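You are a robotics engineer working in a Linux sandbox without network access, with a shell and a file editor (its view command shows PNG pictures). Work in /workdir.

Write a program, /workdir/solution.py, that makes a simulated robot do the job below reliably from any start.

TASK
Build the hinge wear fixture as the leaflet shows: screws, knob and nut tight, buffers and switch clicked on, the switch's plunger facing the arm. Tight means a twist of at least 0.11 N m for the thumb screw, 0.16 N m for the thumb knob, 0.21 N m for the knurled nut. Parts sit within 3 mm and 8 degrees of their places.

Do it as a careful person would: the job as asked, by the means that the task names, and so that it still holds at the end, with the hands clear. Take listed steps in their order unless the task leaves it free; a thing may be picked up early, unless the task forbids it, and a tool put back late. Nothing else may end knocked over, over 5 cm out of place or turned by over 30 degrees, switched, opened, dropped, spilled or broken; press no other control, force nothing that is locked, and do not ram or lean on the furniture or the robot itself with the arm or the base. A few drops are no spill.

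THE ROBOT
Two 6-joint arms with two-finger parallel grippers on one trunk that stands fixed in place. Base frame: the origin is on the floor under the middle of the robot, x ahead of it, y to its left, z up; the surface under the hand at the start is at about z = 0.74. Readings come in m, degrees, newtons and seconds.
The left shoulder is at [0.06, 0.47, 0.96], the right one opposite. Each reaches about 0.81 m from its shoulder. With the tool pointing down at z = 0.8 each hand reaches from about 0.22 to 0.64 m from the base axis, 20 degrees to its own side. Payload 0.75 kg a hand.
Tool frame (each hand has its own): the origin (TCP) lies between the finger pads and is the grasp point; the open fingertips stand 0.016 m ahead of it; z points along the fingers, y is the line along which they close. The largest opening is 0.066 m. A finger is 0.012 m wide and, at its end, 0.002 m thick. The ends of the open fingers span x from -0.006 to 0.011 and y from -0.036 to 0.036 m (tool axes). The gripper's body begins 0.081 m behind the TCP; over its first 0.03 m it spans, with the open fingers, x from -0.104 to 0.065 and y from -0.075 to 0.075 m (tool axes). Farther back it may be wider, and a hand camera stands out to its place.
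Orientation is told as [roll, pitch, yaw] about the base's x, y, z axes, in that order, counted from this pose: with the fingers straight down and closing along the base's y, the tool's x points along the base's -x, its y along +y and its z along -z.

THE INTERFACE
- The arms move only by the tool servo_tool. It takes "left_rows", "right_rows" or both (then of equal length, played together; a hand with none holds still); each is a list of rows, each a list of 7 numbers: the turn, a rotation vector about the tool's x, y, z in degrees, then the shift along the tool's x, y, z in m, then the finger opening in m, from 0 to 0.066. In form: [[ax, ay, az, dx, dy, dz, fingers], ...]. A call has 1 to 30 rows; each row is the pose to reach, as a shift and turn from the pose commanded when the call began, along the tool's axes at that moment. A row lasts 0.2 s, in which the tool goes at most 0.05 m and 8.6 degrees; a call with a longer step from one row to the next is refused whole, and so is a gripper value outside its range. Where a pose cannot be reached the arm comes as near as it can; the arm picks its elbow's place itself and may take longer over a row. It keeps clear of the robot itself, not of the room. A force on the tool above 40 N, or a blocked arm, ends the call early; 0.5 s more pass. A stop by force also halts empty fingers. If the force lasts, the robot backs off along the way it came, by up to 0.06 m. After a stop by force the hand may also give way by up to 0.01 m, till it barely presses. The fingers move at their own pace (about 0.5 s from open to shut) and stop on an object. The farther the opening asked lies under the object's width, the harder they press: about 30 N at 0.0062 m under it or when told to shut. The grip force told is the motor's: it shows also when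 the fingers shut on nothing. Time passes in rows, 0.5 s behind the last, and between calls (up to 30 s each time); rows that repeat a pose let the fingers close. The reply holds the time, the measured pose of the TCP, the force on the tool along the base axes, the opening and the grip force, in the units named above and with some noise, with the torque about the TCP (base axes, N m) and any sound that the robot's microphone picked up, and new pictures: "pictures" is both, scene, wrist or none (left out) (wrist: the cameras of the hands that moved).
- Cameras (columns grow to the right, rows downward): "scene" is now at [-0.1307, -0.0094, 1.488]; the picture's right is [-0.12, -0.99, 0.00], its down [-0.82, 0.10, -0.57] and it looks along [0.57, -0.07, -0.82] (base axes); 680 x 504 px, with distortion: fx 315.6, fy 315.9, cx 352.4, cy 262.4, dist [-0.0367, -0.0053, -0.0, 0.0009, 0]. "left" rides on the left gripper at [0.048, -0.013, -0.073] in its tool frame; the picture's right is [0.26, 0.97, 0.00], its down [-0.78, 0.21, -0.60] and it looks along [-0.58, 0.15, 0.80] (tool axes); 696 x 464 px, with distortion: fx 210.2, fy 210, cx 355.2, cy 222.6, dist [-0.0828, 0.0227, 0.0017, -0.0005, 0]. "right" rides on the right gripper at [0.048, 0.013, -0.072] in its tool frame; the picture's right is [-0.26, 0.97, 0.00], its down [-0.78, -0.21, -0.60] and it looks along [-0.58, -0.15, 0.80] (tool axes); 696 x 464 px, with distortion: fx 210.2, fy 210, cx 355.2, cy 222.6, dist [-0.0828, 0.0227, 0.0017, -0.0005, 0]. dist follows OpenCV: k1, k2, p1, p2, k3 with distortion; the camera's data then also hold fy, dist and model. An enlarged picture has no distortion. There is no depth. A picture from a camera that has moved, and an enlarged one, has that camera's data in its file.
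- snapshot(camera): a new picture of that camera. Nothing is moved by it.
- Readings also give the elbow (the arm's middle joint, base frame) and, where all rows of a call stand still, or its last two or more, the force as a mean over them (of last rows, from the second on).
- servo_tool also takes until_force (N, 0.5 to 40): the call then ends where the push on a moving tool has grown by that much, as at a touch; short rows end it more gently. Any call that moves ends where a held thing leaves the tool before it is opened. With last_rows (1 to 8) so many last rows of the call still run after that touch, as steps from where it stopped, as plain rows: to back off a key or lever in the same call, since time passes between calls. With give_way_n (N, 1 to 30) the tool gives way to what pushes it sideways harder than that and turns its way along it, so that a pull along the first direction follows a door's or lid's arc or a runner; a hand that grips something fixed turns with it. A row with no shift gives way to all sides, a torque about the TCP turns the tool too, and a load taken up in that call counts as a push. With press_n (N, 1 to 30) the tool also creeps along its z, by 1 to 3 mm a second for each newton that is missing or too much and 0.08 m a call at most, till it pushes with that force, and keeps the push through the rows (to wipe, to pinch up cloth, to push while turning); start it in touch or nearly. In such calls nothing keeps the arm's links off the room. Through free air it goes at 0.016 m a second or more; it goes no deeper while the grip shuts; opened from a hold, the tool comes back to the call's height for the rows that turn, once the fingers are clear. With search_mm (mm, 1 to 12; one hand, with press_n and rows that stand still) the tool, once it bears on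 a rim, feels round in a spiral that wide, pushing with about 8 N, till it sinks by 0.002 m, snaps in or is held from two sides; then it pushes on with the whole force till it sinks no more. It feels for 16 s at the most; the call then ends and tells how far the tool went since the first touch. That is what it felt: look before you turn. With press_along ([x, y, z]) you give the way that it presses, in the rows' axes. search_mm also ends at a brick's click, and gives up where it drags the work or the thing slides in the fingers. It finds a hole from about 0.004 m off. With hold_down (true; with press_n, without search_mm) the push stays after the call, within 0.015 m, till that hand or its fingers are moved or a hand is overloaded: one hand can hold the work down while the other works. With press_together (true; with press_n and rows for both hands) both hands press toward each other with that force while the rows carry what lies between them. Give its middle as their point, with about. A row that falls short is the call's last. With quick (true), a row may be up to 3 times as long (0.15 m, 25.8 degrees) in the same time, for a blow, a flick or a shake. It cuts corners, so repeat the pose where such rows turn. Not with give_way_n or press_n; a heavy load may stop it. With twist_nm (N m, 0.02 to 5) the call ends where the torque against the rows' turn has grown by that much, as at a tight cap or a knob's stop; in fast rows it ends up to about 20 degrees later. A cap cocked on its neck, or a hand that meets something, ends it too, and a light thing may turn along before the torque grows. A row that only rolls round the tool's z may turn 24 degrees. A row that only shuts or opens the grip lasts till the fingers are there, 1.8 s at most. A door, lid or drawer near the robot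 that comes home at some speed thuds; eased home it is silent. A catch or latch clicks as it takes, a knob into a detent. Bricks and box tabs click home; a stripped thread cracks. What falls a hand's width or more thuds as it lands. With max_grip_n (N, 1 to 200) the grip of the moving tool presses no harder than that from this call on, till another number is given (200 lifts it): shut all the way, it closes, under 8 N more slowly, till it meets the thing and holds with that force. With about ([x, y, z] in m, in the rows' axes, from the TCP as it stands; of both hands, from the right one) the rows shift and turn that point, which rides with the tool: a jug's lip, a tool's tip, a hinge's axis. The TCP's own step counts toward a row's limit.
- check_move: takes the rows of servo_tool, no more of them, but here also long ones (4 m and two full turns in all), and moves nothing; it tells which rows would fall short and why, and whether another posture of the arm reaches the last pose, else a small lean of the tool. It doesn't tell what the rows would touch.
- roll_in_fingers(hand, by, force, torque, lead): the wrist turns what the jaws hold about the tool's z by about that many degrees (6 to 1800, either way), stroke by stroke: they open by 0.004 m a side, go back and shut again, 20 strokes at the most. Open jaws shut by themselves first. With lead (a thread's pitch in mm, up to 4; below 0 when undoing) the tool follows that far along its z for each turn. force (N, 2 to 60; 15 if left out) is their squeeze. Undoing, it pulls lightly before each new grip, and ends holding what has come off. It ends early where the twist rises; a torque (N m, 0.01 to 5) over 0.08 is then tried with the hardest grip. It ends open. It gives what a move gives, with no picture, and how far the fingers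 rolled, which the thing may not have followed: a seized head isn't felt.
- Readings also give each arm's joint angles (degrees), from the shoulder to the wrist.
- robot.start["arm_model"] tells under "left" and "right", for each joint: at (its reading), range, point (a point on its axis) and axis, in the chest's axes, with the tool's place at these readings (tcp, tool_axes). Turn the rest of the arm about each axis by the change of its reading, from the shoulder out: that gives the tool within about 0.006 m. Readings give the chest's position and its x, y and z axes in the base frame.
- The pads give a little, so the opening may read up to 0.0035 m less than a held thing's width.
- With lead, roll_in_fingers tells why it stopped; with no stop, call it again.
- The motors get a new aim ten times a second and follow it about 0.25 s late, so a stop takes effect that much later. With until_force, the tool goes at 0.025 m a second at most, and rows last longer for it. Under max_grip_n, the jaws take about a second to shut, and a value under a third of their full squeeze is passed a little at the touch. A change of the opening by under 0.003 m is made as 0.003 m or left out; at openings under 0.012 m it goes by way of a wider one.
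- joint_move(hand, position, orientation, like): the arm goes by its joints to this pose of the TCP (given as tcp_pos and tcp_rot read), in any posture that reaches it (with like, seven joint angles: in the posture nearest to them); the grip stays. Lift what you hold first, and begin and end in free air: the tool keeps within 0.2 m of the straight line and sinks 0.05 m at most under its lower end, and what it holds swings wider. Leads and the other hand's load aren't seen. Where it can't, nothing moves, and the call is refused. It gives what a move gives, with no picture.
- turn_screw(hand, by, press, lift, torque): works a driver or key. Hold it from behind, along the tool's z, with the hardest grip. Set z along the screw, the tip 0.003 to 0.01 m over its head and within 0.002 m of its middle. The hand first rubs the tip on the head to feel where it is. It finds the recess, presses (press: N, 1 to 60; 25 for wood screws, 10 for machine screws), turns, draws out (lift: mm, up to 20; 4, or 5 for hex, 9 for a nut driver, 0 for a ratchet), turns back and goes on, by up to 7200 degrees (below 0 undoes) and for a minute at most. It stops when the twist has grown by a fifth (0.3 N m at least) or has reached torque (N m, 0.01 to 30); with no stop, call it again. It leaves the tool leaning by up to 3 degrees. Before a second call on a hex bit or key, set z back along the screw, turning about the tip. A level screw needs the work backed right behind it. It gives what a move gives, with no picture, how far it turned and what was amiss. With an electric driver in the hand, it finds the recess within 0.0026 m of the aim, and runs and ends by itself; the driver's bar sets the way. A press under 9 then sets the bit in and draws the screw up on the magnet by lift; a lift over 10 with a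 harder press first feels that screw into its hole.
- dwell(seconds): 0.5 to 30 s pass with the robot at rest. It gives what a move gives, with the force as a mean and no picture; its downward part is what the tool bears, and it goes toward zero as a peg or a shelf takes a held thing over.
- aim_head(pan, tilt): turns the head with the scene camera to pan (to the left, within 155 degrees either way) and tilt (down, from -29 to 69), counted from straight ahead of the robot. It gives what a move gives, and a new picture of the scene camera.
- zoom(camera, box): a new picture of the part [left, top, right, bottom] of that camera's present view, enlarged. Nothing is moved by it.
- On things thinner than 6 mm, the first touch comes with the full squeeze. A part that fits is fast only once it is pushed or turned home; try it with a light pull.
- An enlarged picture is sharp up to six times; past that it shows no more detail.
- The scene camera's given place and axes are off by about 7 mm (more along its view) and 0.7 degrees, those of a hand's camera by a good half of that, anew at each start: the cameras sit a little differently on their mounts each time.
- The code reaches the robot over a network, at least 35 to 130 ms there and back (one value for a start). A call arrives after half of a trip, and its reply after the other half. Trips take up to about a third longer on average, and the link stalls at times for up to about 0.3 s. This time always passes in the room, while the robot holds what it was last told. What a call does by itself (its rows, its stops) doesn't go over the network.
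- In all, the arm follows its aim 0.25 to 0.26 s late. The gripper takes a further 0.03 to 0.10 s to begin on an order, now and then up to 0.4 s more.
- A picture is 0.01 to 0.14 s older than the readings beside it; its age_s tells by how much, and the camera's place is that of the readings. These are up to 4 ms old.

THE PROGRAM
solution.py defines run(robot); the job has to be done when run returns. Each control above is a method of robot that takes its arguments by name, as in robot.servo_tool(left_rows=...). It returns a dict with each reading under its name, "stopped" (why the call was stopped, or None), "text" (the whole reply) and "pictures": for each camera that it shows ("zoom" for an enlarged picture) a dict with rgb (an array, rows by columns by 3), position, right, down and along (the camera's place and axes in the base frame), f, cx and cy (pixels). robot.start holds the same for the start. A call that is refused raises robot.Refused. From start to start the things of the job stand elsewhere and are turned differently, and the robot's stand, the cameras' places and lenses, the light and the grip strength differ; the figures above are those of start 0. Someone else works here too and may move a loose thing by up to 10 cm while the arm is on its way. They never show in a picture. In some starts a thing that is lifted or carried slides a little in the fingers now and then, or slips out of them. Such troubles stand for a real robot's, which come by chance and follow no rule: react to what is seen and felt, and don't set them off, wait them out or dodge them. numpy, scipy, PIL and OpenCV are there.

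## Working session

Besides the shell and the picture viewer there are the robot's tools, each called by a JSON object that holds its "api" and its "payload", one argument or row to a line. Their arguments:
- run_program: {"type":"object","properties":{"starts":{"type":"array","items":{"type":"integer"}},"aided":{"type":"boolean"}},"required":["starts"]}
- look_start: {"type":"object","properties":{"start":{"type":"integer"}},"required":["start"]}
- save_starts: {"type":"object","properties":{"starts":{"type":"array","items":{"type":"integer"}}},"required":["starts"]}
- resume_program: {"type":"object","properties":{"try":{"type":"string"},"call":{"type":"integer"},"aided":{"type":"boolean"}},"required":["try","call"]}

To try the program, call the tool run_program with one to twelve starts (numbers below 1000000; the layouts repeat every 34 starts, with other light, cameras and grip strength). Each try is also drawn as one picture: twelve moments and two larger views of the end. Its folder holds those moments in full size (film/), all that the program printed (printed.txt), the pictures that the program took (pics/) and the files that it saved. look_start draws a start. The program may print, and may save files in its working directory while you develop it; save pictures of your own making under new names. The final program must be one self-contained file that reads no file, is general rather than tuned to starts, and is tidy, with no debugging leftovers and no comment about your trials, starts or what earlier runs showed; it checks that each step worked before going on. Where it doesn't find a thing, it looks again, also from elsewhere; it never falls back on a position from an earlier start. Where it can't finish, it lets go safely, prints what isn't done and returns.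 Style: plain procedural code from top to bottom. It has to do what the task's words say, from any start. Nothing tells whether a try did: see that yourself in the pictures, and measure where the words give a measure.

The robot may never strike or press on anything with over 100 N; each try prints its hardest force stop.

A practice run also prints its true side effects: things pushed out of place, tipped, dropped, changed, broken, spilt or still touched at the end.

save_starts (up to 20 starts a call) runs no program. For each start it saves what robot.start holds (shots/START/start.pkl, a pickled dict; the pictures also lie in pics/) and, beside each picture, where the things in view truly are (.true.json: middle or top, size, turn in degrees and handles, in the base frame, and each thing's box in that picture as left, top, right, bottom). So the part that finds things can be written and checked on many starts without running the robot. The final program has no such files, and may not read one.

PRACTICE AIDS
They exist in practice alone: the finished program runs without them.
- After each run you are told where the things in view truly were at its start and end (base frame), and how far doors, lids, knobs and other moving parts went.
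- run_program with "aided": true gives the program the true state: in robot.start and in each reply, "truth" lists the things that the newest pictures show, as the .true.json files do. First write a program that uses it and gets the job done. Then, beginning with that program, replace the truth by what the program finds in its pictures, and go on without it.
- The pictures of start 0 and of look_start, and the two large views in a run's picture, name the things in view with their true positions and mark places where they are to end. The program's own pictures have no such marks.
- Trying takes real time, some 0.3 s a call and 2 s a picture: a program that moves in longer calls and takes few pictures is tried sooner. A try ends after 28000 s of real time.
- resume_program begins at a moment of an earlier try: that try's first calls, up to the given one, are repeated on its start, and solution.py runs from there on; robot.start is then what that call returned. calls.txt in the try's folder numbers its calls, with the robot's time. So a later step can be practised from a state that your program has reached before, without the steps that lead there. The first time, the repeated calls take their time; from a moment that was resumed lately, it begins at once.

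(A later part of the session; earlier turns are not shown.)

```bash
cd /workdir/runs/054_start92; grep -n "aim_head" calls.txt | cut -c1-60; awk '$4=="zoom"{printf "%s ",$1}' calls.txt | tr ' ' '\n' | awk '$1>180 && $1<760' | tr '\n' ' '; echo; awk 'NF>4' calls.txt | head; echo ---; awk 'NF>4' ../054_start95/calls.txt | head
```

```text
5:5 9.9 s aim_head
63:63 153.7 s aim_head
94:94 214.3 s aim_head
136:136 305.3 s aim_head
988:988 1733.3 s aim_head
184 186 191 195 205 207 212 217 218 219 230 231 235 334 335 339 341 346 351 352 353 364 365 368 609 610 613 615 620 624 625 626 646 647 650 652 657 661 662 663 680 681 684 686 695 700 701 702 726 727 730 732 737 741 742 743 
---
```

```bash
cd /workdir; cmp solution.py bak/solution_054.py && echo same; ls runs | tail -20; cat zv.py; ls runs/054_start92 runs/054_start92/film; cat runs/054_start92/printed.txt
```

```text
same
052_start85
052_start86
052_start87
052_start88
052_start89
052_start90
053_start32
053_start66
054_start100
054_start101
054_start104
054_start91
054_start92
054_start93
054_start94
054_start95
054_start96
054_start97
054_start98
054_start99
"""zv.py RUN from to [cols scale] : the zoom pictures between two calls, labelled with their calls"""
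import sys,glob,os,cv2,numpy as np
run,a,b=sys.argv[1],int(sys.argv[2]),int(sys.argv[3]); cols=int(sys.argv[4]) if len(sys.argv)>4 else 5; sc=float(sys.argv[5]) if len(sys.argv)>5 else 0.38
d='/workdir/runs/'+run
fs=sorted(glob.glob(d+'/pics/*zoom.png'),key=lambda f:int(os.path.basename(f).split('_')[0]))
Z=[int(x.split()[0]) for x in open(d+'/calls.txt') if x.split()[3:4]==['zoom']]
ims=[]
for z,f in zip(Z[::-1],fs[::-1]):
    if a<=z<=b:
        im=cv2.resize(cv2.imread(f),(int(696*sc),int(464*sc)),interpolation=cv2.INTER_AREA); cv2.putText(im,str(z),(3,16),0,0.55,(255,0,255),2); ims.insert(0,im)
while len(ims)%cols: ims.append(0*ims[0])
cv2.imwrite('/tmp/m.png',np.vstack([np.hstack(ims[i:i+cols]) for i in range(0,len(ims),cols)])); print(len(ims))
runs/054_start92:
calls.txt
film
film.png
pics
printed.txt
solution.py

runs/054_start92/film:
00_0s.png
01_73s.png
02_138s.png
03_249s.png
04_405s.png
05_638s.png
06_877s.png
07_1136s.png
08_1398s.png
09_1724s.png
10_2031s.png
11_2453s.png
Setback: the black disc is not where it was
```

```bash
cd /workdir; python zv.py 054_start92 200 640 4 0.5; sed -n 200,640p runs/054_start92/calls.txt | cut -c1-150 | awk '{print}' | head -450 | awk '{k=$4; if(k!=p){print} p=k}' | head -120
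```

```text
28
200 426.4 s servo_tool
204 439.3 s joint_move
205 439.4 s zoom
206 441.0 s servo_tool
207 441.1 s zoom
208 442.8 s servo_tool
212 449.2 s zoom
213 456.6 s servo_tool
215 458.4 s joint_move
216 459.8 s servo_tool
217 459.9 s zoom
220 462.4 s servo_tool
230 475.5 s zoom
232 484.2 s servo_tool
234 489.0 s joint_move
235 489.1 s zoom
236 491.2 s servo_tool
334 714.8 s zoom
336 723.1 s servo_tool
338 728.9 s joint_move
339 729.0 s zoom
340 730.9 s servo_tool
341 731.0 s zoom
342 732.5 s servo_tool
346 737.9 s zoom
347 745.4 s servo_tool
349 750.2 s joint_move
350 751.5 s servo_tool
351 751.5 s zoom
354 754.1 s servo_tool
364 766.4 s zoom
366 774.7 s servo_tool
367 775.5 s joint_move
368 775.6 s zoom
369 777.3 s servo_tool
609 1071.6 s zoom
611 1077.4 s servo_tool
612 1078.2 s joint_move
613 1078.3 s zoom
614 1079.8 s servo_tool
615 1079.9 s zoom
616 1081.4 s servo_tool
620 1086.6 s zoom
621 1091.2 s servo_tool
622 1092.1 s joint_move
623 1093.5 s servo_tool
624 1093.6 s zoom
627 1096.2 s servo_tool
```

View /tmp/m.png

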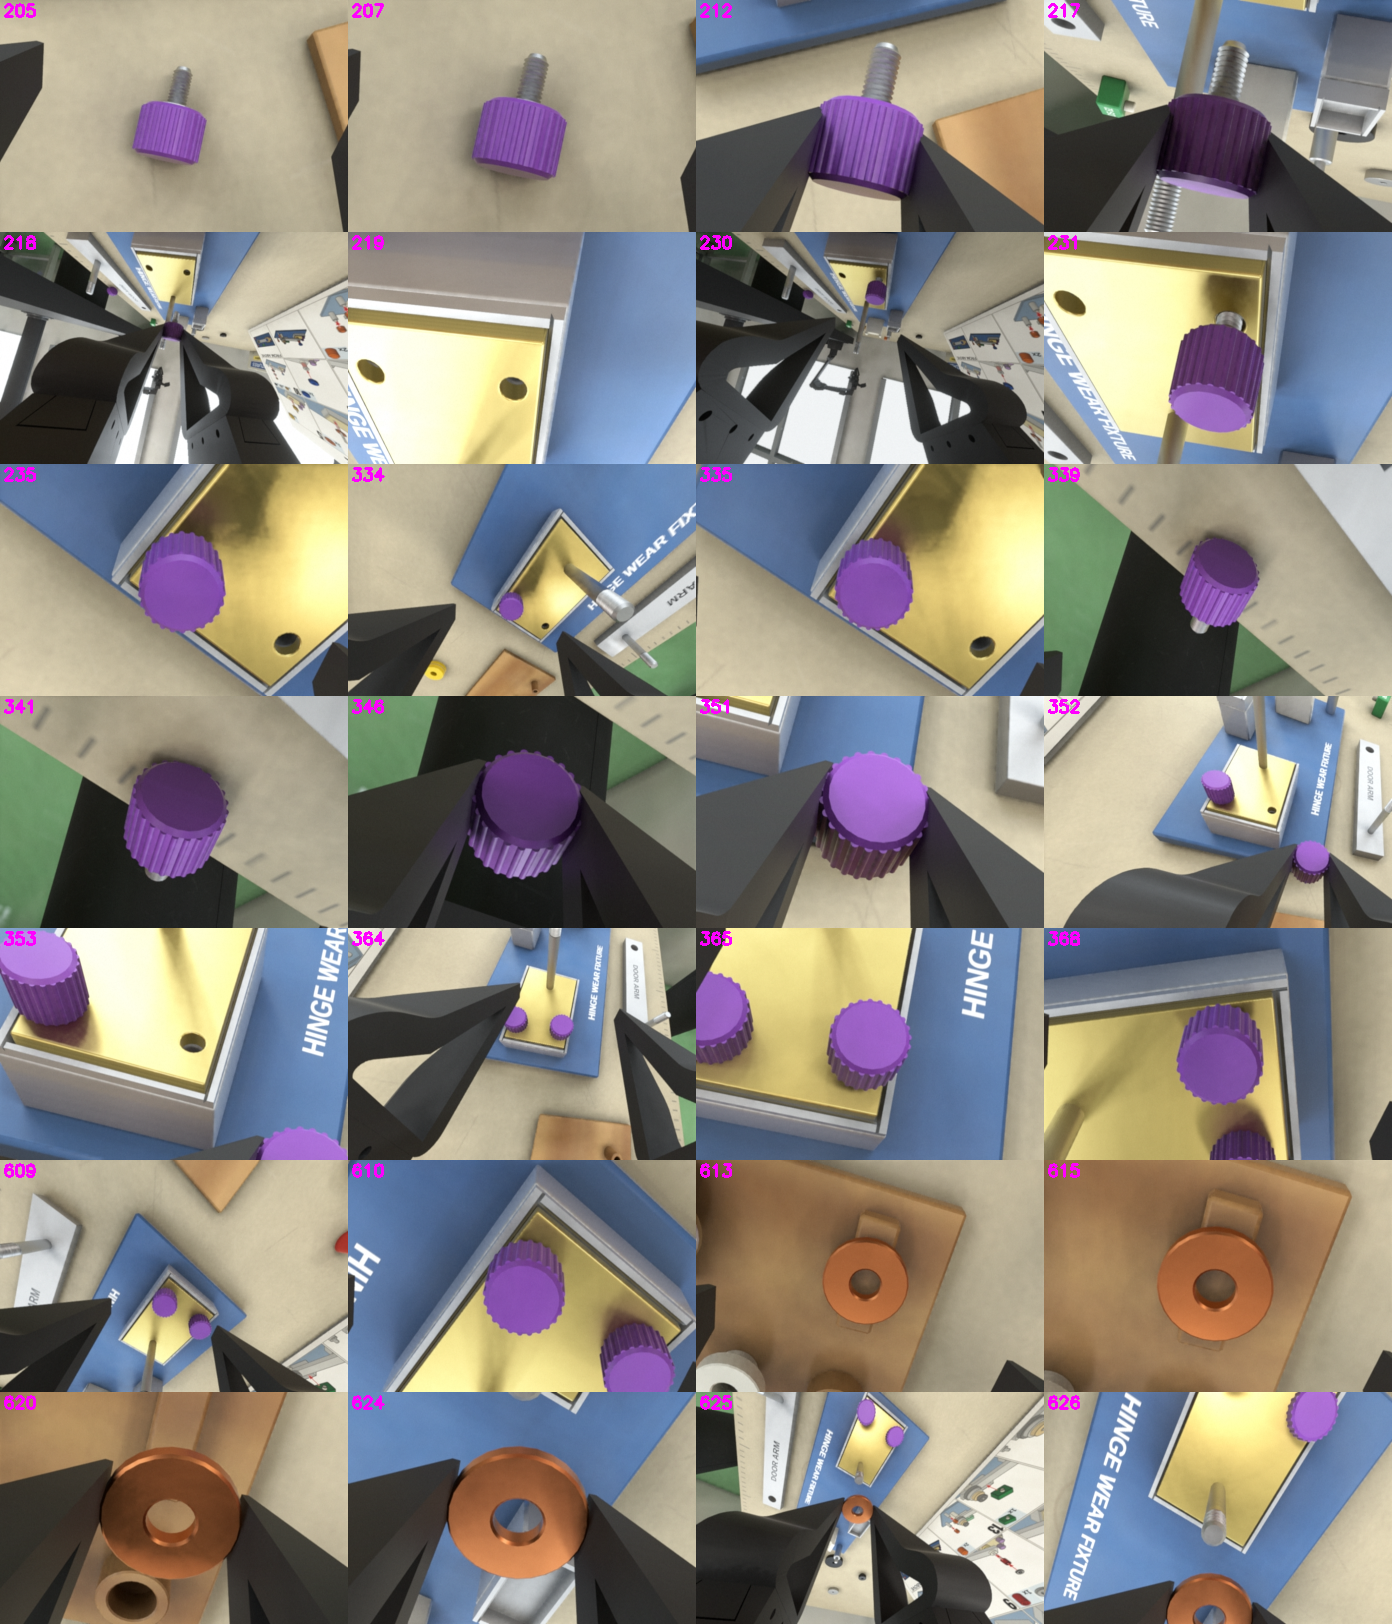

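```bash
cd /workdir; grep -n "^def " solution.py; wc -l solution.py
```

```text
30:def shift(x=0.0, y=0.0, z=0.0):
37:def turn(axis, angle):
46:def pose(R, position):
56:def moved(T, points):
60:def from_twist(x):
65:def to_twist(T):
69:def angle_between(a, b):
73:def lean(T):
77:def heading(v):
81:def wrapped(angle):
85:def aligning(a, b):
96:def solid(points, seen=True, opaque=True):
108:def mark(points, facing=1):
113:def box(x0, x1, y0, y1, z0, z1, bevel=0):
121:def circle(r, z, x=0, y=0):
126:def cylinder(r, z0, z1, bevel=0, x=0, y=0):
131:def corners(shape):
135:def ring_shape(r, low, high, bore, hub=0):
143:def rectangle(x0, x1, y, z, facing=1):
147:def finger_shape(opening):
156:def filled(low, high, step):
164:def grip_at(point, width, flaw=0, spins=(0,), roll=0):
169:def make_thing(name, colours, shape, grips=(), is_round=False, even=False, spare_grips=()):
183:def round_grips(width, heights):
187:def make_ring(name, colour, r, height, grip_heights, bore=4.55, hub=0, hub_height=0):
194:def make_things():
247:def make_view(rgb, T, f, centre):
255:def told_pose(picture):
260:def project(view, points):
265:def hidden(shape, eye, points, margin):
278:def outline(shape, eye, step):
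304:def edge_profiles(view, shape, T, reach):
328:def joint_profiles(views, shape, T, reach):
333:def freedom(centre, turns, shifts, frame=np.eye(4)):
340:def fit(view, shape, T, errors, search=0, widths=(6, 3, 1.5, 1), more_views=()):
389:def best_fit(fits):
405:def link_poses(hand, q):
414:def forward(hand, q):
418:def backward(hand, T):
432:def jacobian(hand, q):
440:def weight_torques(q):
452:def read_joints(hand, reply):
465:def take_readings(reply):
474:def joint_errors(errors, q):
478:def base_error(hand, errors):
482:def true_tool(hand, q=None, errors=None):
489:def joints_for(hand, T):
496:def droop(q):
501:def friction(q):
506:def bend(hand, q, force):
511:def send(commands, openings=None, **options):
533:def spaced(hand, commands, speed):
547:def aimed(start, goals):
554:def travel(hand, goals, speed=0.8):
560:def relax(hand):
565:def anchor(hand):
575:def set_opening(hand, opening):
581:def parking(hand):
587:def camera_pose(hand, q=None, errors=None):
593:def zoomed(camera, bounds, T=None):
599:def hand_view(hand, points, border):
613:def finger_roots(opening):
619:def start_up(robot):
641:def tool_poses(bearing, tilt, spin):
646:def grid(*values):
650:def comfortable(q):
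656:def sighting(view, found, T, slack):
665:def solve_calibration():
697:def sight_fingers(hand):
706:def calibration_postures(hand, count):
724:def calibrate():
764:def map_pixels(points):
769:def map_cells(points):
774:def paint(image, pixels, value):
778:def height_map(things):
786:def placed(*left_out):
792:def map_room(*left_out, obstacles=None):
800:def room(poses, points, margin=0.0):
807:def pair(points, opening):
812:def gripper_room(tools, opening):
817:def hand_room(hand, tools):
824:def roomiest(tool, width, spare):
831:def crowding(free):
835:def grazes(tools, opening):
840:def posture_costs(hand, tools, rise):
848:def tool_costs(tools, openings, rise, steepest=0.1):
863:def grasps(thing):
878:def widened(width, spare):
882:def holds(thing, poses, choices, openings, rise, steepest=0.1):
891:def upside_down(thing):
895:def tumbled(thing):
900:def resting_places(thing):
939:def route(thing, seat, aside):
983:def cheapest(tools, costs):
991:def go_to(hand, goal):
1013:def park(*hands):
1019:def bring_over(hand, T):
1049:def top_view(lens, camera):
1069:def colour_numbers(view):
1087:def coloured(numbers, colours):
1091:def patches(mask, width):
1101:def sketch(view, thing, T):
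1112:def window(low, shape):
1116:def likeness(view, thing, T, reach):
1132:def take_out(view, thing, bears):
1143:def rested(view, thing, T):
1152:def attitudes(thing):
1165:def find(view, thing, least):
1200:def differences(thing, poses, T):
1205:def note_surroundings(view):
1218:def read_table(view, whole, least=LIKELY):
1249:def scene_view():
1257:def survey():
1271:def look_for(thing):
1292:def centre(thing):
1296:def tidied(thing, T):
1308:def move_fixture(T):
1315:def in_the_way(*left_out):
1321:def pixels_per_mm(view, point):
1325:def shank_support(view, thing, T):
1331:def weighed(thing, found):
1336:def end_for_end(view, thing, T):
1344:def may_have_fallen(door_arm):
1348:def merit(found):
1352:def fit_fallen(views, door_arm):
1370:def examine(door_arm):
1390:def spot(hand, thing, slack):
1431:def slide(hand, T, speed=0.3):
1442:def lower(hand, T):
1448:def miss(hand, T):
1454:def settle(hand, T, tolerance, sag=0):
1467:def lift(hand):
1480:def grips(hand, width):
1485:def check_hold(hand):
1510:def pick(hand, thing, tool, width):
1545:def holding_pose(hand, place, planned):
1552:def let_go(hand):
1560:def touch_down(hand, tool):
1569:def put_down(hand, place, planned):
1578:def tipping_way(door_arm):
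1584:def tip_over(door_arm):
1604:def has_room_to_tip(door_arm):
1611:def fetch(thing, seat, aside=False):
1632:def sight_fixture(hand, target):
1656:def sight_base(hand, base, target):
1673:def viewing_pose(hand, entry, target, variety):
1695:def footprint(T):
1699:def lane(goal):
1705:def least_under(thing, distances):
1709:def reach_cost(T):
1722:def working_place():
1738:def leaning_tools(points, opening, rise, distance=0):
1745:def pulling_tool(hand, point, way, hooks):
1757:def pull_fixture(goal):
1798:def bring_within_reach():
1825:def step(base, seat, depth, stop=0, twist=0, clicks=False, hang=8.5, tilt=8, play=3):
1854:def on_fixture(thing):
1861:def built_before(thing, seat):
1868:def seat_of(thing):
1872:def raised(thing):
1877:def sits(thing, T, height):
1883:def slide_on(hand, tool, task, boldness):
1909:def put_on(thing):
1939:def ease_in(bush):
1965:def fit_over_seat(view, thing, way, height):
1978:def check_seat(hand, thing, height):
2011:def tighten(thing):
2074:def press_home(thing):
2104:def may_have_dropped_on(thing):
2109:def mount(thing):
2136:def prepare():
2149:def clear_hands():
2167:def persist(action, *things):
2183:def run(robot):
2198 solution.py
```

```bash
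cd /workdir; sed -n 1820,2135p solution.py
```

```text
    raise Trouble("the fixture does not come within reach")


# ------------------------------------------------------------------------------------- assembly

def step(base, seat, depth, stop=0, twist=0, clicks=False, hang=8.5, tilt=8, play=3):
    """Where a part sits on its base, and how far it slides on.

    At the stop above its seat, a thread takes it, to be tightened to the twist in N m, or a catch that clicks.
    When it is let go, it may still hang higher, tilt and lie aside by its play.
    """
    return Record(base=base, seat=shift(*seat), depth=depth, stop=stop, twist=twist, clicks=clicks,
                  hang=stop or hang, tilt=tilt, play=play)


STEPS = {"bracket": step("fixture", (-75, 0, 40), 4.5, hang=0, tilt=1.3),
         "first screw": step("bracket", (-48, 20, -7), 12, 5.5, 0.11),
         "second screw": step("bracket", (-48, -20, -7), 12, 5.5, 0.11),
         "thrust washer": step("bracket", (0, 0, 5), 80),
         "bearing": step("bracket", (0, 0, 9), 76),
         "door arm": step("bracket", (0, 0, 23), 62, hang=0.5, play=4.5),
         "bush": step("bracket", (0, 0, 24), 61, hang=10.5),
         "sleeve": step("bracket", (0, 0, 43), 42),
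         "top washer": step("bracket", (0, 0, 63), 22),
         "knob": step("bracket", (0, 0, 67.5), 17.5, 7.5, 0.16),
         "black disc": step("door arm", (160, 0, 12), 53),
         "silver disc": step("door arm", (160, 0, 24), 41),
         "gold disc": step("door arm", (160, 0, 36), 29),
         "nut": step("door arm", (160, 0, 48), 17, 7.5, 0.21),
         "switch": step("fixture", (20, 52, 46.7), 8.2, 1.5, clicks=True),
         "first buffer": step("fixture", (128.1, 50, 55.2), 11.8, 1.5, clicks=True),
         "second buffer": step("fixture", (128.1, -50, 55.2), 11.8, 1.5, clicks=True)}


def on_fixture(thing):
    """The part's pose in the fixture's frame when all is built."""
    if thing is state.fixture:
        return np.eye(4)
    return on_fixture(state.things[STEPS[thing.name].base]) @ STEPS[thing.name].seat


def built_before(thing, seat):
    """The fixture and the parts that come before the thing, as they will stand when the thing's seat is there."""
    names = ["fixture", *STEPS]
    return [Record(solids=other.solids, T=seat @ inverse(on_fixture(thing)) @ on_fixture(other))
            for other in map(state.things.get, names[:names.index(thing.name)])]


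def seat_of(thing):
    return state.things[STEPS[thing.name].base].T @ STEPS[thing.name].seat


def raised(thing):
    """How high the part is above its seat."""
    return (inverse(seat_of(thing)) @ thing.T)[2, 3]


def sits(thing, T, height):
    """Whether the part in the pose T is on its seat, or straight above it by no more than the height."""
    off, task = inverse(seat_of(thing)) @ T, STEPS[thing.name]
    return length(off[:2, 3]) < task.play and -6 < off[2, 3] < height + 3 and lean(off) < task.tilt


def slide_on(hand, tool, task, boldness):
    """Lowers the held part from its entry to its stop; tells how high above the seat it comes to rest.

    Where it catches, it is lifted a little and tried with another aim, the farther off the greater the boldness.
    """
    depth, stop = task.depth, task.stop
    slide(hand, shift(z=depth + 11) @ tool)
    sag = max(depth + 11 - miss(hand, tool)[2], 0)
    aim = shift(z=-depth - 3) @ settle(hand, shift(z=depth + 3) @ tool, 0.7, sag)
    height, caught_at, catches = depth + 3, depth, 0
    while True:
        height = max(height - 8, stop - 4)
        lower(hand, shift(z=height) @ aim)
        off = miss(hand, tool)
        if off[2] < stop + 2.5 and height < stop:
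            return off[2]
        if off[2] > height + 4:
            catches, caught_at = 1 + catches * (off[2] > caught_at - 5), min(caught_at, off[2])
            if catches > (3 if off[2] < task.hang + 2.5 else 8):
                return off[2]
            radius = (1.1 + boldness / 2) * np.sqrt(catches - 1) if off[2] > depth - 2.5 else 0.25 * (catches - 1)
            search = radius * np.array([np.cos(2.4 * catches + boldness), np.sin(2.4 * catches + boldness)])
            aim, height = shift(*search - 0.6 * np.clip(off[:2], -2, 2)) @ aim, off[2] + 3
            slide(hand, shift(z=height + 1) @ aim, 0.15)


def put_on(thing):
    """Fetches the part and slides it onto its seat, as far as it goes without turning or force."""
    task = STEPS[thing.name]
    base = state.things[task.base]
    move = fetch(thing, seat_of(thing))
    hand = move.hand
    for attempt in range(4):
        map_room()
        target = moved(seat_of(thing), [0, 0, task.depth])
        tool = holding_pose(hand, seat_of(thing), move.put)
        lookout = viewing_pose(hand, shift(z=task.depth) @ tool, target, 12 * (attempt % 2))
        if not attempt:
            bring_over(hand, shift(z=12) @ lookout)
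        slide(hand, lookout)
        check_hold(hand)
        sight_base(hand, base, target)
        tool = holding_pose(hand, seat_of(thing), move.put)
        state.clicked = False
        height = slide_on(hand, tool, task, min(attempt, 2))
        if height < task.hang + 2.5 + np.clip(task.depth - task.hang - 6, 0, attempt + 1):
            break
        slide(hand, shift(z=task.depth + 14) @ tool)
    else:
        raise Trouble(f"the {thing.name} does not go on")
    relax(hand)
    let_go(hand)
    thing.base, thing.T = base, shift(z=height) @ seat_of(thing)
    check_seat(hand, thing, task.hang)


def ease_in(bush):
    """Works the door arm to and fro across the pin, so that the bush drops into its hole."""
    door_arm = state.things["door arm"]
    map_room(door_arm)
    choices, widths, _ = grasps(door_arm)
    tools = door_arm.T @ choices[widths == door_arm.width]
    hand, tool = cheapest(tools, tool_costs(tools, door_arm.width + 12, 60))
    arm = state.arms[hand]
    arm.opening = door_arm.width + 16
    bring_over(hand, shift(z=60) @ tool)
    slide(hand, shift(z=15) @ tool)
    settle(hand, tool, 1.4)
    relax(hand)
    set_opening(hand, 0)
    tool = true_tool(hand)
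    for angle in np.radians(state.chance.uniform(0, 360) + 157.5 * np.arange(10)):
        way = np.array([np.cos(angle), np.sin(angle), 0])
        goal = joints_for(hand, shift(*5 * way + [0, 0, 1]) @ tool)
        rows = spaced(hand, aimed(arm.q, [goal]) + bend(hand, goal, 2.5 * way), 0.05)
        send({hand: rows + rows[-1:]})
    relax(hand)
    set_opening(hand, door_arm.width + 12)
    lift(hand)
    check_seat(hand, bush, STEPS["bush"].hang)


def fit_over_seat(view, thing, way, height):
    """The best fit of the part, turned that way, between its seat and a little more than the height above it."""
    seat = seat_of(thing)
    errors = freedom(moved(seat, thing.grips[0].point * [0, 0, 1]), 1, (0.7, 0.7, 3))
    fits = [fit(view, thing.shape, shift(z=z) @ seat @ way, errors, 0, (8, 6, 4, 3, 2, 1.5, 1))
            for z in range(0, int(height) + 13, 3)]
    for found in fits:
        found.support *= min(found.count / 60, 1)
        if thing.name == "bracket":  # its plate's outline also fits the empty pocket
            found.support = min(found.support, 3 * shank_support(view, thing, found.T))
    return best_fit(fits)


def check_seat(hand, thing, height):
    """Sees that the part sits on its seat, or at most by the height above it.

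    The first look is from where the hand is, if one is given; in doubt, it looks from other sides too.
    """
    looks = []
    while len(looks) < 3:
        if looks or not hand:
            map_room()
            tools, costs = leaning_tools([moved(thing.T, [0, 0, thing.height])], FULL_OPENING, 10, 45)
            hand, tool = cheapest(tools, costs + state.chance.uniform(0, 12, costs.shape))
            bring_over(hand, tool)
        set_opening(hand, FULL_OPENING)
        sight_fixture(hand, centre(thing))
        seat = seat_of(thing)
        view = hand_view(hand, moved(thing.T, thing.cloud), 14)
        view.blockers += in_the_way(thing)
        found = fit_over_seat(view, thing, np.eye(4), height)
        if thing.round and not thing.even:
            upturned = fit_over_seat(view, thing, upside_down(thing), height)
            found = upturned if weighed(thing, upturned) > found.support else found
        off = to_twist(inverse(seat) @ found.T)
        if found.support > 0.45 and sits(thing, found.T, height):
            thing.T = seat @ (shift(z=off[5] * (off[5] > 2.3)) if thing.round else turn("z", off[2]))
            return
        looks.append(found)
    if best_fit(looks).support > 0.55:
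        thing.T = best_fit(looks).T
    else:
        thing.T = thing.base = None
    raise Trouble(f"the {thing.name} does not sit on its seat")


def tighten(thing):
    """Screws the part down stroke by stroke, and then slowly up to its twist."""
    task = STEPS[thing.name]
    map_room(thing)
    opening, spins = thing.width + 7, np.arange(-150, 151, 5)
    tools = seat_of(thing) @ shift(z=thing.height - 4) @ turn("z", np.arange(360)) @ TOOL_DOWN @ shift(-1, 0, -PAD[2])
    hand = cheapest(tools, tool_costs(tools, opening, 20))[0]
    arm, angles = state.arms[hand], joints_for(hand, tools)[:, 5]
    tools = tools[abs(angles - spins[:, None]).argmin(1)]
    blocked = np.flatnonzero(np.r_[True, gripper_room(tools, opening) < 3, True])
    k = np.diff(blocked).argmax()
    tool, first, last = tools[blocked[k]], spins[blocked[k]], spins[blocked[k + 1] - 2]
    arm.opening = FULL_OPENING
    bring_over(hand, shift(z=task.stop + 28) @ tool)
    tool = shift(*spot(hand, thing, 2)[:2, 3]) @ tool
    arm.opening = opening + 6
    slide(hand, shift(z=task.stop + 18) @ tool, 0.1)

    def grip_anew():
        rolls = np.linspace(arm.q[5], first, int(abs(arm.q[5] - first) / 23) + 2)
        back = [np.r_[arm.command[:5], angle] for angle in rolls]
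        send({hand: back[:1] * 2 + back + back[-1:]}, [arm.opening] + [opening] * (len(back) + 2))
        if length(miss(hand, tool)) > 2.3:
            slide(hand, shift(z=14) @ tool, 0.2)
            settle(hand, tool, 0.8)
            relax(hand)
        set_opening(hand, 0)
        if not grips(hand, thing.width):
            raise Trouble(f"the fingers miss the {thing.name}")

    def roll(angle, **options):
        rows = [arm.command + [0, 0, 0, 0, 0, a] for a in np.linspace(0, angle, int(angle / 9) + 2)[1:]]
        reply = send({hand: rows + rows[-1:]}, **options)
        return np.inf if reply["stopped"] else (arm.command - arm.q - friction(arm.q))[5] / JOINT_GIVE[5]

    def snug():
        """Turns on in small steps till the twist is well over what is asked; tells the most that was felt."""
        set_opening(hand, opening)
        slide(hand, shift(z=15) @ true_tool(hand), 0.2)
        grip_anew()
        twists, start = [0], true_tool(hand)
        while max(twists) < 1.4 * task.twist and len(twists) < 12 and arm.command[5] + 4 < last:
            twists.append(roll(4))
            if max(twists) > task.twist and length((true_tool(hand) - start)[:2, 3]) > 2:
                break  # the fingers are rolling off sideways
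        return max(twists)

    turned, felt = 0, []
    while sum(twist > 1.4 * task.twist for twist in felt) < 2 and sum(twist > 1.1 * task.twist for twist in felt) < 4:
        if turned > 360 * (task.depth + 5):
            raise Trouble(f"the {thing.name} turns without getting tight")
        if felt and felt[-1] > 0.8 * task.twist:
            felt.append(snug())
        else:
            grip_anew()
            felt = [min(roll(last - first, twist_nm=task.twist), task.twist)]
        turned += last - first
    set_opening(hand, opening)
    thing.T = seat_of(thing)
    lift(hand)
    check_seat(hand, thing, 0)


def press_home(thing):
    """Presses on the part with the fingertips, harder and harder, till it clicks or is down on its seat."""
    task = STEPS[thing.name]
    opening, state.clicked = 0 if task.clicks else 14, False
    map_room(thing)
    hand, tool = cheapest(*leaning_tools([moved(thing.T, [0, 0, thing.height + 6])], opening + 1, 35))
    state.arms[hand].opening = FULL_OPENING
    bring_over(hand, shift(z=30) @ tool)
    tool = shift(*spot(hand, thing, 2)[:2, 3]) @ tool
    set_opening(hand, opening)
    settle(hand, shift(z=5) @ tool, 0.7)
    with suppress(Blocked):
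        slide(hand, shift(z=-2) @ tool, 0.05)
        levels = [miss(hand, tool)[2]] * 2
        for force in range(4, 37, 4):
            sunk = levels[0] - levels[-2] > raised(thing) - 1.5 and levels[-2] - levels[-1] < 0.4
            if state.clicked or (sunk and force > 12 and not task.clicks):
                break
            goal = joints_for(hand, shift(z=levels[-1]) @ tool)
            load = bend(hand, goal, [0, 0, -force])
            rows = spaced(hand, [goal - droop(goal) + load + np.clip(load / 0.3, -1, 1) * friction(goal)], 0.1)
            send({hand: rows + rows[-1:]})
            levels.append(miss(hand, tool)[2])
    thing.T = seat_of(thing)
    lift(hand)
    check_seat(hand, thing, 0)
    if task.clicks and not state.clicked and state.setbacks < 3:
        raise Trouble(f"the {thing.name} does not click")


def may_have_dropped_on(thing):
    """Whether a loose part is seen nowhere, or about where its seat is."""
    return thing.T is None or length((centre(thing) - moved(seat_of(thing), thing.middle))[:2]) < 60


def mount(thing):
    task = STEPS[thing.name]
    state.clicked &= state.setbacks > 0
    if state.setbacks and not thing.base and may_have_dropped_on(thing):
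        thing.base, thing.T = state.things[task.base], seat_of(thing)
    if state.setbacks and thing.base:
        with suppress(Trouble):
            check_seat(None, thing, task.hang)
        if not thing.base:
            survey()
    if state.setbacks and not thing.base and thing.name == "first screw":
        bracket = state.things["bracket"]
        if bracket.base and sits(bracket, bracket.T, 0):
            check_seat(None, bracket, 0)
        mount(bracket)
    if not thing.base or not sits(thing, thing.T, task.hang):
        put_on(thing)
    if thing.name == "bush" and raised(thing) > 6:
        ease_in(thing)
    if task.twist:
        tighten(thing)
    elif not state.clicked if task.clicks else thing.round and raised(thing) > 2.3:
        press_home(thing)


# -------------------------------------------------------------------------------------- the job
```

```bash
cd /workdir; sed -n 364,400p runs/054_start92/calls.txt | cut -c1-260; echo ...; sed -n 590,612p runs/054_start92/calls.txt | cut -c1-260; ls runs/054_start92/pics | head -20
```

```text
364 766.4 s zoom
365 767.3 s zoom
366 774.7 s servo_tool
367 775.5 s joint_move
368 775.6 s zoom
369 777.3 s servo_tool
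370 779.2 s servo_tool
371 780.5 s servo_tool
372 782.2 s servo_tool
373 783.2 s servo_tool
374 784.6 s servo_tool
375 788.8 s servo_tool
376 790.2 s servo_tool
377 791.7 s servo_tool
378 793.9 s servo_tool
379 795.1 s servo_tool
380 796.7 s servo_tool
381 797.8 s servo_tool
382 799.2 s servo_tool
383 800.2 s servo_tool
384 801.2 s servo_tool
385 802.2 s servo_tool
386 803.3 s servo_tool
387 804.3 s servo_tool
388 805.3 s servo_tool
389 806.3 s servo_tool
390 807.3 s servo_tool
391 808.4 s servo_tool
392 809.4 s servo_tool
393 810.4 s servo_tool
394 811.8 s servo_tool
395 813.2 s servo_tool
396 815.0 s servo_tool
397 816.3 s servo_tool
398 817.9 s servo_tool
399 819.3 s servo_tool
400 821.3 s servo_tool
...
590 1049.9 s servo_tool
591 1051.1 s servo_tool
592 1052.9 s servo_tool
593 1053.9 s servo_tool
594 1055.3 s servo_tool
595 1056.3 s servo_tool
596 1057.3 s servo_tool
597 1058.4 s servo_tool
598 1059.4 s servo_tool
599 1060.4 s servo_tool
600 1061.4 s servo_tool
601 1062.4 s servo_tool
602 1063.5 s servo_tool
603 1064.5 s servo_tool
604 1065.5 s servo_tool
605 1066.5 s servo_tool
606 1068.1 s servo_tool
607 1070.1 s servo_tool
608 1071.5 s servo_tool
609 1071.6 s zoom
610 1072.6 s zoom
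611 1077.4 s servo_tool
612 1078.2 s joint_move
000_left.json
000_left.png
000_right.json
000_right.png
000_scene.json
000_scene.png
006_scene.json
006_scene.png
007_zoom.json
007_zoom.png
008_zoom.json
008_zoom.png
009_zoom.json
009_zoom.png
010_zoom.json
010_zoom.png
011_zoom.json
011_zoom.png
012_zoom.json
012_zoom.png
```

```bash
cd /workdir; sed -n 392,404p solution.py; sed -n 450,640p solution.py; ls -ld --time-style=full-iso runs/05[234]*/calls.txt | awk '{print $7,$9}' | cut -c1-8,19-; sed -n 369,608p runs/054_start92/calls.txt | awk '{printf "%s:%.1f ", $1, $2-p; p=$2}'; echo; sed -n 236,333p runs/054_start92/calls.txt | awk '{printf "%s:%.1f ", $1, $2-p; p=$2}'; cat runs/054_start92/pics/*_zoom.json | head -c 600
```

```text
# ----------------------------------------------------------------------------------------- arms

SHOULDER = {"left": np.array([60, 470, 220.0]), "right": np.array([60, -470, 220.0])}
JOINT_SIGNS = {"left": np.array([-1, 1, 1, -1, 1, -1]), "right": np.ones(6)}
JOINT_AXES = "zyyzyz"
LINKS = [shift(), shift(60, 0, 300), shift(0, 0, 300), shift(), shift(), shift(0, 0, 199.4)]
UPPER_ARM, FOREARM, HAND_LENGTH = np.hypot(60, 300), 300.0, 199.4
TOOL_DOWN = turn("y", 180)
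FULL_OPENING = 66.0
JOINT_GIVE = np.array([0.7, 0.19, 0.175, 1.5, 0.2, 6.6])  # degrees for each N m




def read_joints(hand, reply):
    """The joint angles, refined by the finer readings of the tool's and the elbow's place."""
    q = np.array(reply[hand + "_joint angles"])[[0, 1, 3, 4, 5, 6]] * JOINT_SIGNS[hand]
    poses, J = link_poses(hand, q), jacobian(hand, q)
    tool, elbow = (np.array(reply[hand + key]) * 1000 - [0, 0, TABLE_HEIGHT] for key in ("_tcp_pos", "_elbow"))
    R = Rotation.from_euler("xyz", reply[hand + "_tcp_rot"], degrees=True).as_matrix() @ TOOL_DOWN[:3, :3]
    swing = np.radians(np.cross(J[:3].T, poses[2][:3, 3] - SHOULDER[hand])).T * [1, 1, 0, 0, 0, 0]
    A = np.vstack([J[3:] / 0.1, swing / 0.1, J[:3] / 0.04, np.eye(6) / 0.04])
    b = np.r_[(tool - poses[6][:3, 3]) / 0.1, (elbow - poses[2][:3, 3]) / 0.1,
              Rotation.from_matrix(R @ poses[6][:3, :3].T).as_rotvec(degrees=True) / 0.04, np.zeros(6)]
    return q + np.linalg.lstsq(A, b, rcond=None)[0]


def take_readings(reply):
    state.reply = reply
    state.clicked |= any(sound in reply["text"] for sound in ("snap", "click"))
    for hand, arm in state.arms.items():
        arm.q = read_joints(hand, reply)
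        arm.gap = reply[hand + "_finger_gap"] * 1000
    return reply


def joint_errors(errors, q):
    return errors[6:12] + errors[12:18] * weight_torques(q)


def base_error(hand, errors):
    return shift(*SHOULDER[hand]) @ from_twist(errors[:6]) @ shift(*-SHOULDER[hand])


def true_tool(hand, q=None, errors=None):
    """Where the tool really is at the given, else the present, joint readings."""
    arm = state.arms[hand]
    q, errors = arm.q if q is None else q, arm.errors if errors is None else errors
    return base_error(hand, errors) @ forward(hand, q + joint_errors(errors, q))


def joints_for(hand, T):
    """The joint readings at which the tool really is at the poses T."""
    errors = state.arms[hand].errors
    q = backward(hand, inverse(base_error(hand, errors)) @ T)
    return q - joint_errors(errors, q - errors[6:12])


def droop(q):
    """How far the joints come to rest beyond their command, friction aside."""
    return np.array([0, 0.15, 0.115, 0.7, 0.6, 0]) * weight_torques(q)


def friction(q):
    """How far the joints trail their command by friction."""
    return np.array([0.08, 0.3, 0.15, 0.14, 0.16, 0.17]) + np.array([0, 0.07, 0.075, 0, 0, 0]) * abs(weight_torques(q))


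def bend(hand, q, force):
    """How far the joints' commands have to lie beyond their place for the tool to push with the force."""
    return JOINT_GIVE * (np.degrees(force) / 1000 @ jacobian(hand, q)[3:])


def send(commands, openings=None, **options):
    """Plays lists of joint commands, one row each, for one or both hands. Only a twist may stop them."""
    for first in range(0, len(next(iter(commands.values()))), 30):
        rows = {}
        for hand, path in commands.items():
            arm, path = state.arms[hand], np.array(path[first:first + 30])
            steps = to_twist(inverse(forward(hand, arm.command)) @ forward(hand, path)) / [1, 1, 1, 1000, 1000, 1000]
            gaps = openings[first:first + 30] if openings else [arm.opening] * len(path)
            rows[hand + "_rows"] = [step + [gap / 1000] for step, gap in zip(steps.tolist(), gaps)]
        reply = take_readings(state.robot.servo_tool(**rows, **options))
        for hand, path in commands.items():
            state.arms[hand].command = path[first:first + 30][-1]
            state.arms[hand].opening = rows[hand + "_rows"][-1][6] * 1000
        if reply["stopped"] or "out of reach" in reply["text"]:
            for hand in commands:
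                anchor(hand)
            if reply["stopped"] and "torque grew" not in reply["stopped"]:
                raise (Trouble if "left the tool" in reply["stopped"] else Blocked)(reply["stopped"])
            break
    return reply


def spaced(hand, commands, speed):
    """Rows from the present command through the given ones, at that share of the top speed."""
    rows, last = [], state.arms[hand].command
    for q in commands:
        line = np.linspace(last, q, 9)
        T = forward(hand, line)
        steps = to_twist(inverse(T[:-1]) @ T[1:])
        size = 8 * max(length(steps[:, :3], axis=1).max() / 8.2, length(steps[:, 3:], axis=1).max() / 47)
        when_stretched = np.interp(min(last[2], q[2]), (42, 60), (0.3, 0.8))
        rows += list(np.linspace(last, q, int(size / min(speed, when_stretched)) + 2)[1:])
        last = q
    return rows


def aimed(start, goals):
    """Joint commands that bring the joints from start through the goals in spite of droop and friction."""
    goals = np.array(goals)
    ways = np.clip(np.diff(np.vstack([start, goals]), axis=0) / 0.12, -1, 1)
    return goals - droop(goals) + ways * friction(goals)


def travel(hand, goals, speed=0.8):
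    """Moves through joint readings."""
    rows = spaced(hand, aimed(state.arms[hand].q, goals), speed)
    send({hand: rows + rows[-1:]})


def relax(hand):
    """Stops pushing."""
    travel(hand, [state.arms[hand].q], 0.3)


def anchor(hand):
    """Commands the present pose anew, so that the command is known again."""
    arm = state.arms[hand]
    arm.command = arm.q - droop(arm.q)
    T = forward(hand, arm.command)
    angles = Rotation.from_matrix((T @ TOOL_DOWN)[:3, :3]).as_euler("xyz", degrees=True)
    take_readings(state.robot.joint_move(hand=hand, position=((T[:3, 3] + [0, 0, TABLE_HEIGHT]) / 1000).tolist(),
                                         orientation=angles.tolist(), like=list(state.reply[hand + "_joint angles"])))


def set_opening(hand, opening):
    arm = state.arms[hand]
    arm.opening = min(opening, FULL_OPENING)
    send({hand: [arm.command] * 3})


def parking(hand):
    return backward(hand, shift(300, 500 if hand == "left" else -500, 310) @ TOOL_DOWN)


# -------------------------------------------------------------------------------- hand cameras

def camera_pose(hand, q=None, errors=None):
    arm = state.arms[hand]
    errors = arm.errors if errors is None else errors
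    return true_tool(hand, q, errors) @ from_twist(errors[18:]) @ arm.mount


def zoomed(camera, bounds, T=None):
    picture = state.robot.zoom(camera=camera, box=[float(x) for x in bounds])["pictures"]["zoom"]
    return make_view(picture["rgb"], told_pose(picture) if T is None else T, picture["f"],
                     (picture["cx"], picture["cy"]))


def hand_view(hand, points, border):
    """An enlarged picture from the hand's camera around the points, with the fingers marked as in the way."""
    arm = state.arms[hand]
    lens, size = arm.lens, np.array(arm.lens.rgb.shape[1::-1])
    lens.T = camera_pose(hand)
    pixels = project(lens, points)
    low, high = np.clip(pixels.min(0) - border, 0, size), np.clip(pixels.max(0) + border, 0, size)
    half = size / 2 * np.clip(np.max((high - low) / size), 1 / 5, 1)
    middle = np.clip((low + high) / 2, half, size - half)
    view = zoomed(hand, np.r_[middle - half, middle + half], lens.T)
    view.blockers.append((finger_shape(arm.gap) + finger_roots(arm.gap), true_tool(hand), 1.5))
    return view


def finger_roots(opening):
    g = opening / 2
    return [solid(np.array(box(-16, 18, g + 3, g + 21, -25, -25) + box(-27, 27, g, g + 30, -81, -48)) * [1, side, 1])
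            for side in (1, -1)]


def start_up(robot):
    state.robot, state.arms, state.things, state.clicked = robot, {}, make_things(), False
    state.fixture, state.scene_error = state.things["fixture"], np.eye(4)
    state.chance, state.setbacks, state.room = np.random.default_rng(0), 0, None
    for hand in HANDS:
        q, picture = read_joints(hand, robot.start), robot.start["pictures"][hand]
        state.arms[hand] = Record(errors=np.zeros(24), opening=FULL_OPENING, held=None,
                                  mount=inverse(forward(hand, q)) @ told_pose(picture),
                                  lens=make_view(picture["rgb"], None, picture["f"], (picture["cx"], picture["cy"])))
    take_readings(robot.start)
    for hand in HANDS:
        anchor(hand)
        travel(hand, [parking(hand)])


# ---------------------------------------------------------------------------------- calibration

# The likely errors of an arm: its base, its joint readings, their growth with load, its camera's mount.
ARM_ERRORS = np.r_[0.4, 0.4, 0.3, 5, 5, 6, 0.01, 0.8, 0.8, 1.5, 1.5, 4,
                   0.001, 0.05, 0.08, 0.2, 0.2, 0.001, 0.5, 0.5, 0.5, 3, 3, 3]


00:00:00 runs/052_start32/calls.txt
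00:00:00 runs/052_start33/calls.txt
00:00:00 runs/052_start81/calls.txt
00:00:00 runs/052_start82/calls.txt
00:00:00 runs/052_start83/calls.txt
00:00:00 runs/052_start84/calls.txt
00:00:00 runs/052_start85/calls.txt
00:00:00 runs/052_start86/calls.txt
00:00:00 runs/052_start87/calls.txt
00:00:00 runs/052_start88/calls.txt
00:00:00 runs/052_start89/calls.txt
00:00:00 runs/052_start90/calls.txt
00:00:00 runs/053_start32/calls.txt
00:00:00 runs/053_start66/calls.txt
00:00:00 runs/054_start100/calls.txt
00:00:00 runs/054_start101/calls.txt
00:00:00 runs/054_start104/calls.txt
00:00:00 runs/054_start91/calls.txt
00:00:00 runs/054_start92/calls.txt
00:00:00 runs/054_start93/calls.txt
00:00:00 runs/054_start94/calls.txt
00:00:00 runs/054_start95/calls.txt
00:00:00 runs/054_start96/calls.txt
00:00:00 runs/054_start97/calls.txt
00:00:00 runs/054_start98/calls.txt
00:00:00 runs/054_start99/calls.txt
369:777.3 370:1.9 371:1.3 372:1.7 373:1.0 374:1.4 375:4.2 376:1.4 377:1.5 378:2.2 379:1.2 380:1.6 381:1.1 382:1.4 383:1.0 384:1.0 385:1.0 386:1.1 387:1.0 388:1.0 389:1.0 390:1.0 391:1.1 392:1.0 393:1.0 394:1.4 395:1.4 396:1.8 397:1.3 398:1.6 399:1.4 400:2.0 401:1.5 402:1.8 403:1.4 404:1.8 405:1.4 406:1.8 407:1.1 408:1.4 409:1.0 410:1.0 411:1.0 412:1.1 413:1.0 414:1.0 415:1.0 416:1.0 417:1.1 418:1.0 419:1.0 420:1.4 421:1.4 422:1.9 423:1.2 424:1.6 425:1.4 426:1.8 427:1.1 428:1.4 429:1.0 430:1.0 431:1.0 432:1.1 433:1.0 434:1.0 435:1.0 436:1.0 437:1.0 438:1.1 439:1.0 440:1.4 441:1.4 442:1.8 443:1.3 444:1.6 445:1.0 446:1.4 447:1.0 448:1.1 449:1.0 450:1.0 451:1.0 452:1.0 453:1.1 454:1.0 455:1.0 456:1.0 457:1.0 458:1.4 459:1.5 460:1.8 461:1.2 462:1.6 463:1.4 464:1.9 465:1.0 466:1.4 467:1.0 468:1.0 469:1.0 470:1.1 471:1.0 472:1.0 473:1.0 474:1.0 475:1.0 476:1.1 477:1.0 478:1.2 479:1.4 480:1.8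 481:1.3 482:1.8 483:1.0 484:1.4 485:1.0 486:1.1 487:1.0 488:1.0 489:1.0 490:1.0 491:1.1 492:1.0 493:1.0 494:1.0 495:1.0 496:1.7 497:1.4 498:1.8 499:1.2 500:1.6 501:1.0 502:1.4 503:1.1 504:1.0 505:1.0 506:1.0 507:1.0 508:1.0 509:1.0 510:1.1 511:1.0 512:1.0 513:1.0 514:1.4 515:1.5 516:1.8 517:1.2 518:1.6 519:1.0 520:1.4 521:1.1 522:1.0 523:1.0 524:1.0 525:1.0 526:1.0 527:1.1 528:1.0 529:1.0 530:1.0 531:1.0 532:1.4 533:1.5 534:1.8 535:1.2 536:1.6 537:1.0 538:1.4 539:1.1 540:1.0 541:1.0 542:1.0 543:1.0 544:1.1 545:1.0 546:1.0 547:1.0 548:1.0 549:1.1 550:1.2 551:1.4 552:1.8 553:1.3 554:1.6 555:1.4 556:2.0 557:1.0 558:1.5 559:1.0 560:1.0 561:1.0 562:1.0 563:1.0 564:1.1 565:1.0 566:1.0 567:1.0 568:1.0 569:1.0 570:1.5 571:1.4 572:1.8 573:1.2 574:1.6 575:1.1 576:1.8 577:1.0 578:1.0 579:1.0 580:1.1 581:1.0 582:1.0 583:1.0 584:1.0 585:1.1 586:1.0 587:1.0 588:1.4 589:1.4 590:1.9 591:1.2 592:1.8 593:1.0 594:1.4 595:1.0 596:1.0 597:1.1 598:1.0 599:1.0 600:1.0 601:1.0 602:1.1 603:1.0 604:1.0 605:1.0 606:1.6 607:2.0 608:1.4 
236:491.2 237:1.8 238:1.1 239:1.6 240:1.0 241:1.4 242:3.9 243:2.6 244:1.4 245:3.4 246:2.6 247:1.4 248:5.1 249:2.6 250:1.4 251:3.0 252:2.6 253:1.5 254:4.2 255:2.6 256:1.4 257:3.4 258:2.7 259:1.4 260:3.4 261:2.4 262:1.4 263:4.2 264:2.7 265:1.4 266:4.2 267:2.6 268:1.4 269:3.9 270:2.6 271:1.4 272:3.8 273:2.7 274:1.5 275:3.4 276:2.6 277:1.4 278:3.8 279:2.6 280:1.5 281:5.4 282:2.4 283:1.4 284:4.2 285:2.6 286:1.5 287:5.0 288:2.6 289:1.4 290:3.1 291:2.6 292:1.4 293:3.8 294:2.6 295:1.4 296:3.5 297:2.4 298:1.4 299:5.0 300:2.6 301:1.5 302:3.4 303:2.6 304:1.4 305:5.0 306:2.6 307:1.5 308:3.0 309:1.4 310:1.4 311:2.5 312:1.2 313:1.8 314:1.4 315:1.8 316:1.5 317:1.8 318:1.0 319:1.4 320:1.0 321:1.4 322:1.5 323:1.6 324:1.2 325:1.6 326:1.4 327:2.1 328:1.0 329:1.4 330:1.0 331:1.4 332:2.0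 333:1.4 {"position": [-0.1304, -0.0001, 1.4888], "right": [-0.0015, -1.0, 0.0], "down": [-0.8201, 0.0013, -0.5723], "along": [0.5723, -0.0009, -0.8201], "f": 1198.1, "cx": 1245.6, "cy": 474.9, "age_s": 0.02}{"position": [-0.1304, -0.0001, 1.4888], "right": [-0.0016, -1.0, 0.0], "down": [-0.8201, 0.0013, -0.5723], "along": [0.5723, -0.0009, -0.8201], "f": 1204.9, "cx": 1248.8, "cy": 130.0, "age_s": 0.027}{"position": [-0.1304, -0.0001, 1.4888], "right": [-0.0016, -1.0, 0.0], "down": [-0.8201, 0.0013, -0.5723], "along": [0.5723, -0.0009, -0.8201], "f": 1298.3, "cx": 660.2, "cy": 484.2, "age_s": 0.02}{"p
```

```bash
cd /workdir; grep -l "felt\|twist" runs/04[5-9]*/printed.txt runs/05*/printed.txt | tail -5; grep -n "felt\|twist" src/p8*.py | head -20; grep -h -i "felt\|tight" $(grep -l "felt\|tight" runs/05[01]*/printed.txt | tail -6) | cut -c1-220 | head -60
```

```text
144:    say("spot", centre(thing) - before, to_twist(swing)[:3], "at", centre(thing), lean(thing.T).round()) #D
151:    twist = to_twist(inverse(start) @ T)
152:    shares = np.linspace(0, 1, int(length(twist[3:]) / 12 + length(twist[:3]) / 8) + 2)[1:]
153:    goals = joints_for(hand, np.array([start @ from_twist(twist * share) for share in shares]))
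227:    say("hold", "gap", round(arm.gap, 1), "turn", to_twist(inverse(tool) @ found.T @ inverse(arm.grip))[:3], "shift", moved(inverse(tool) @ found.T, thing.grips[0].point) - moved(arm.grip, thing.grips[0].point)) #D
241:        if length(to_twist(change)[:3]) > 10:
270:    return tools[length(to_twist(inverse(planned) @ tools)[:, :3], axis=1).argmin()]
318:    if length(to_twist(change)[:3]) < 12:
374:    say("fixture", moved(found.T @ inverse(fixture.T), target) - target, to_twist(found.T @ inverse(fixture.T))[:3]) #D
```

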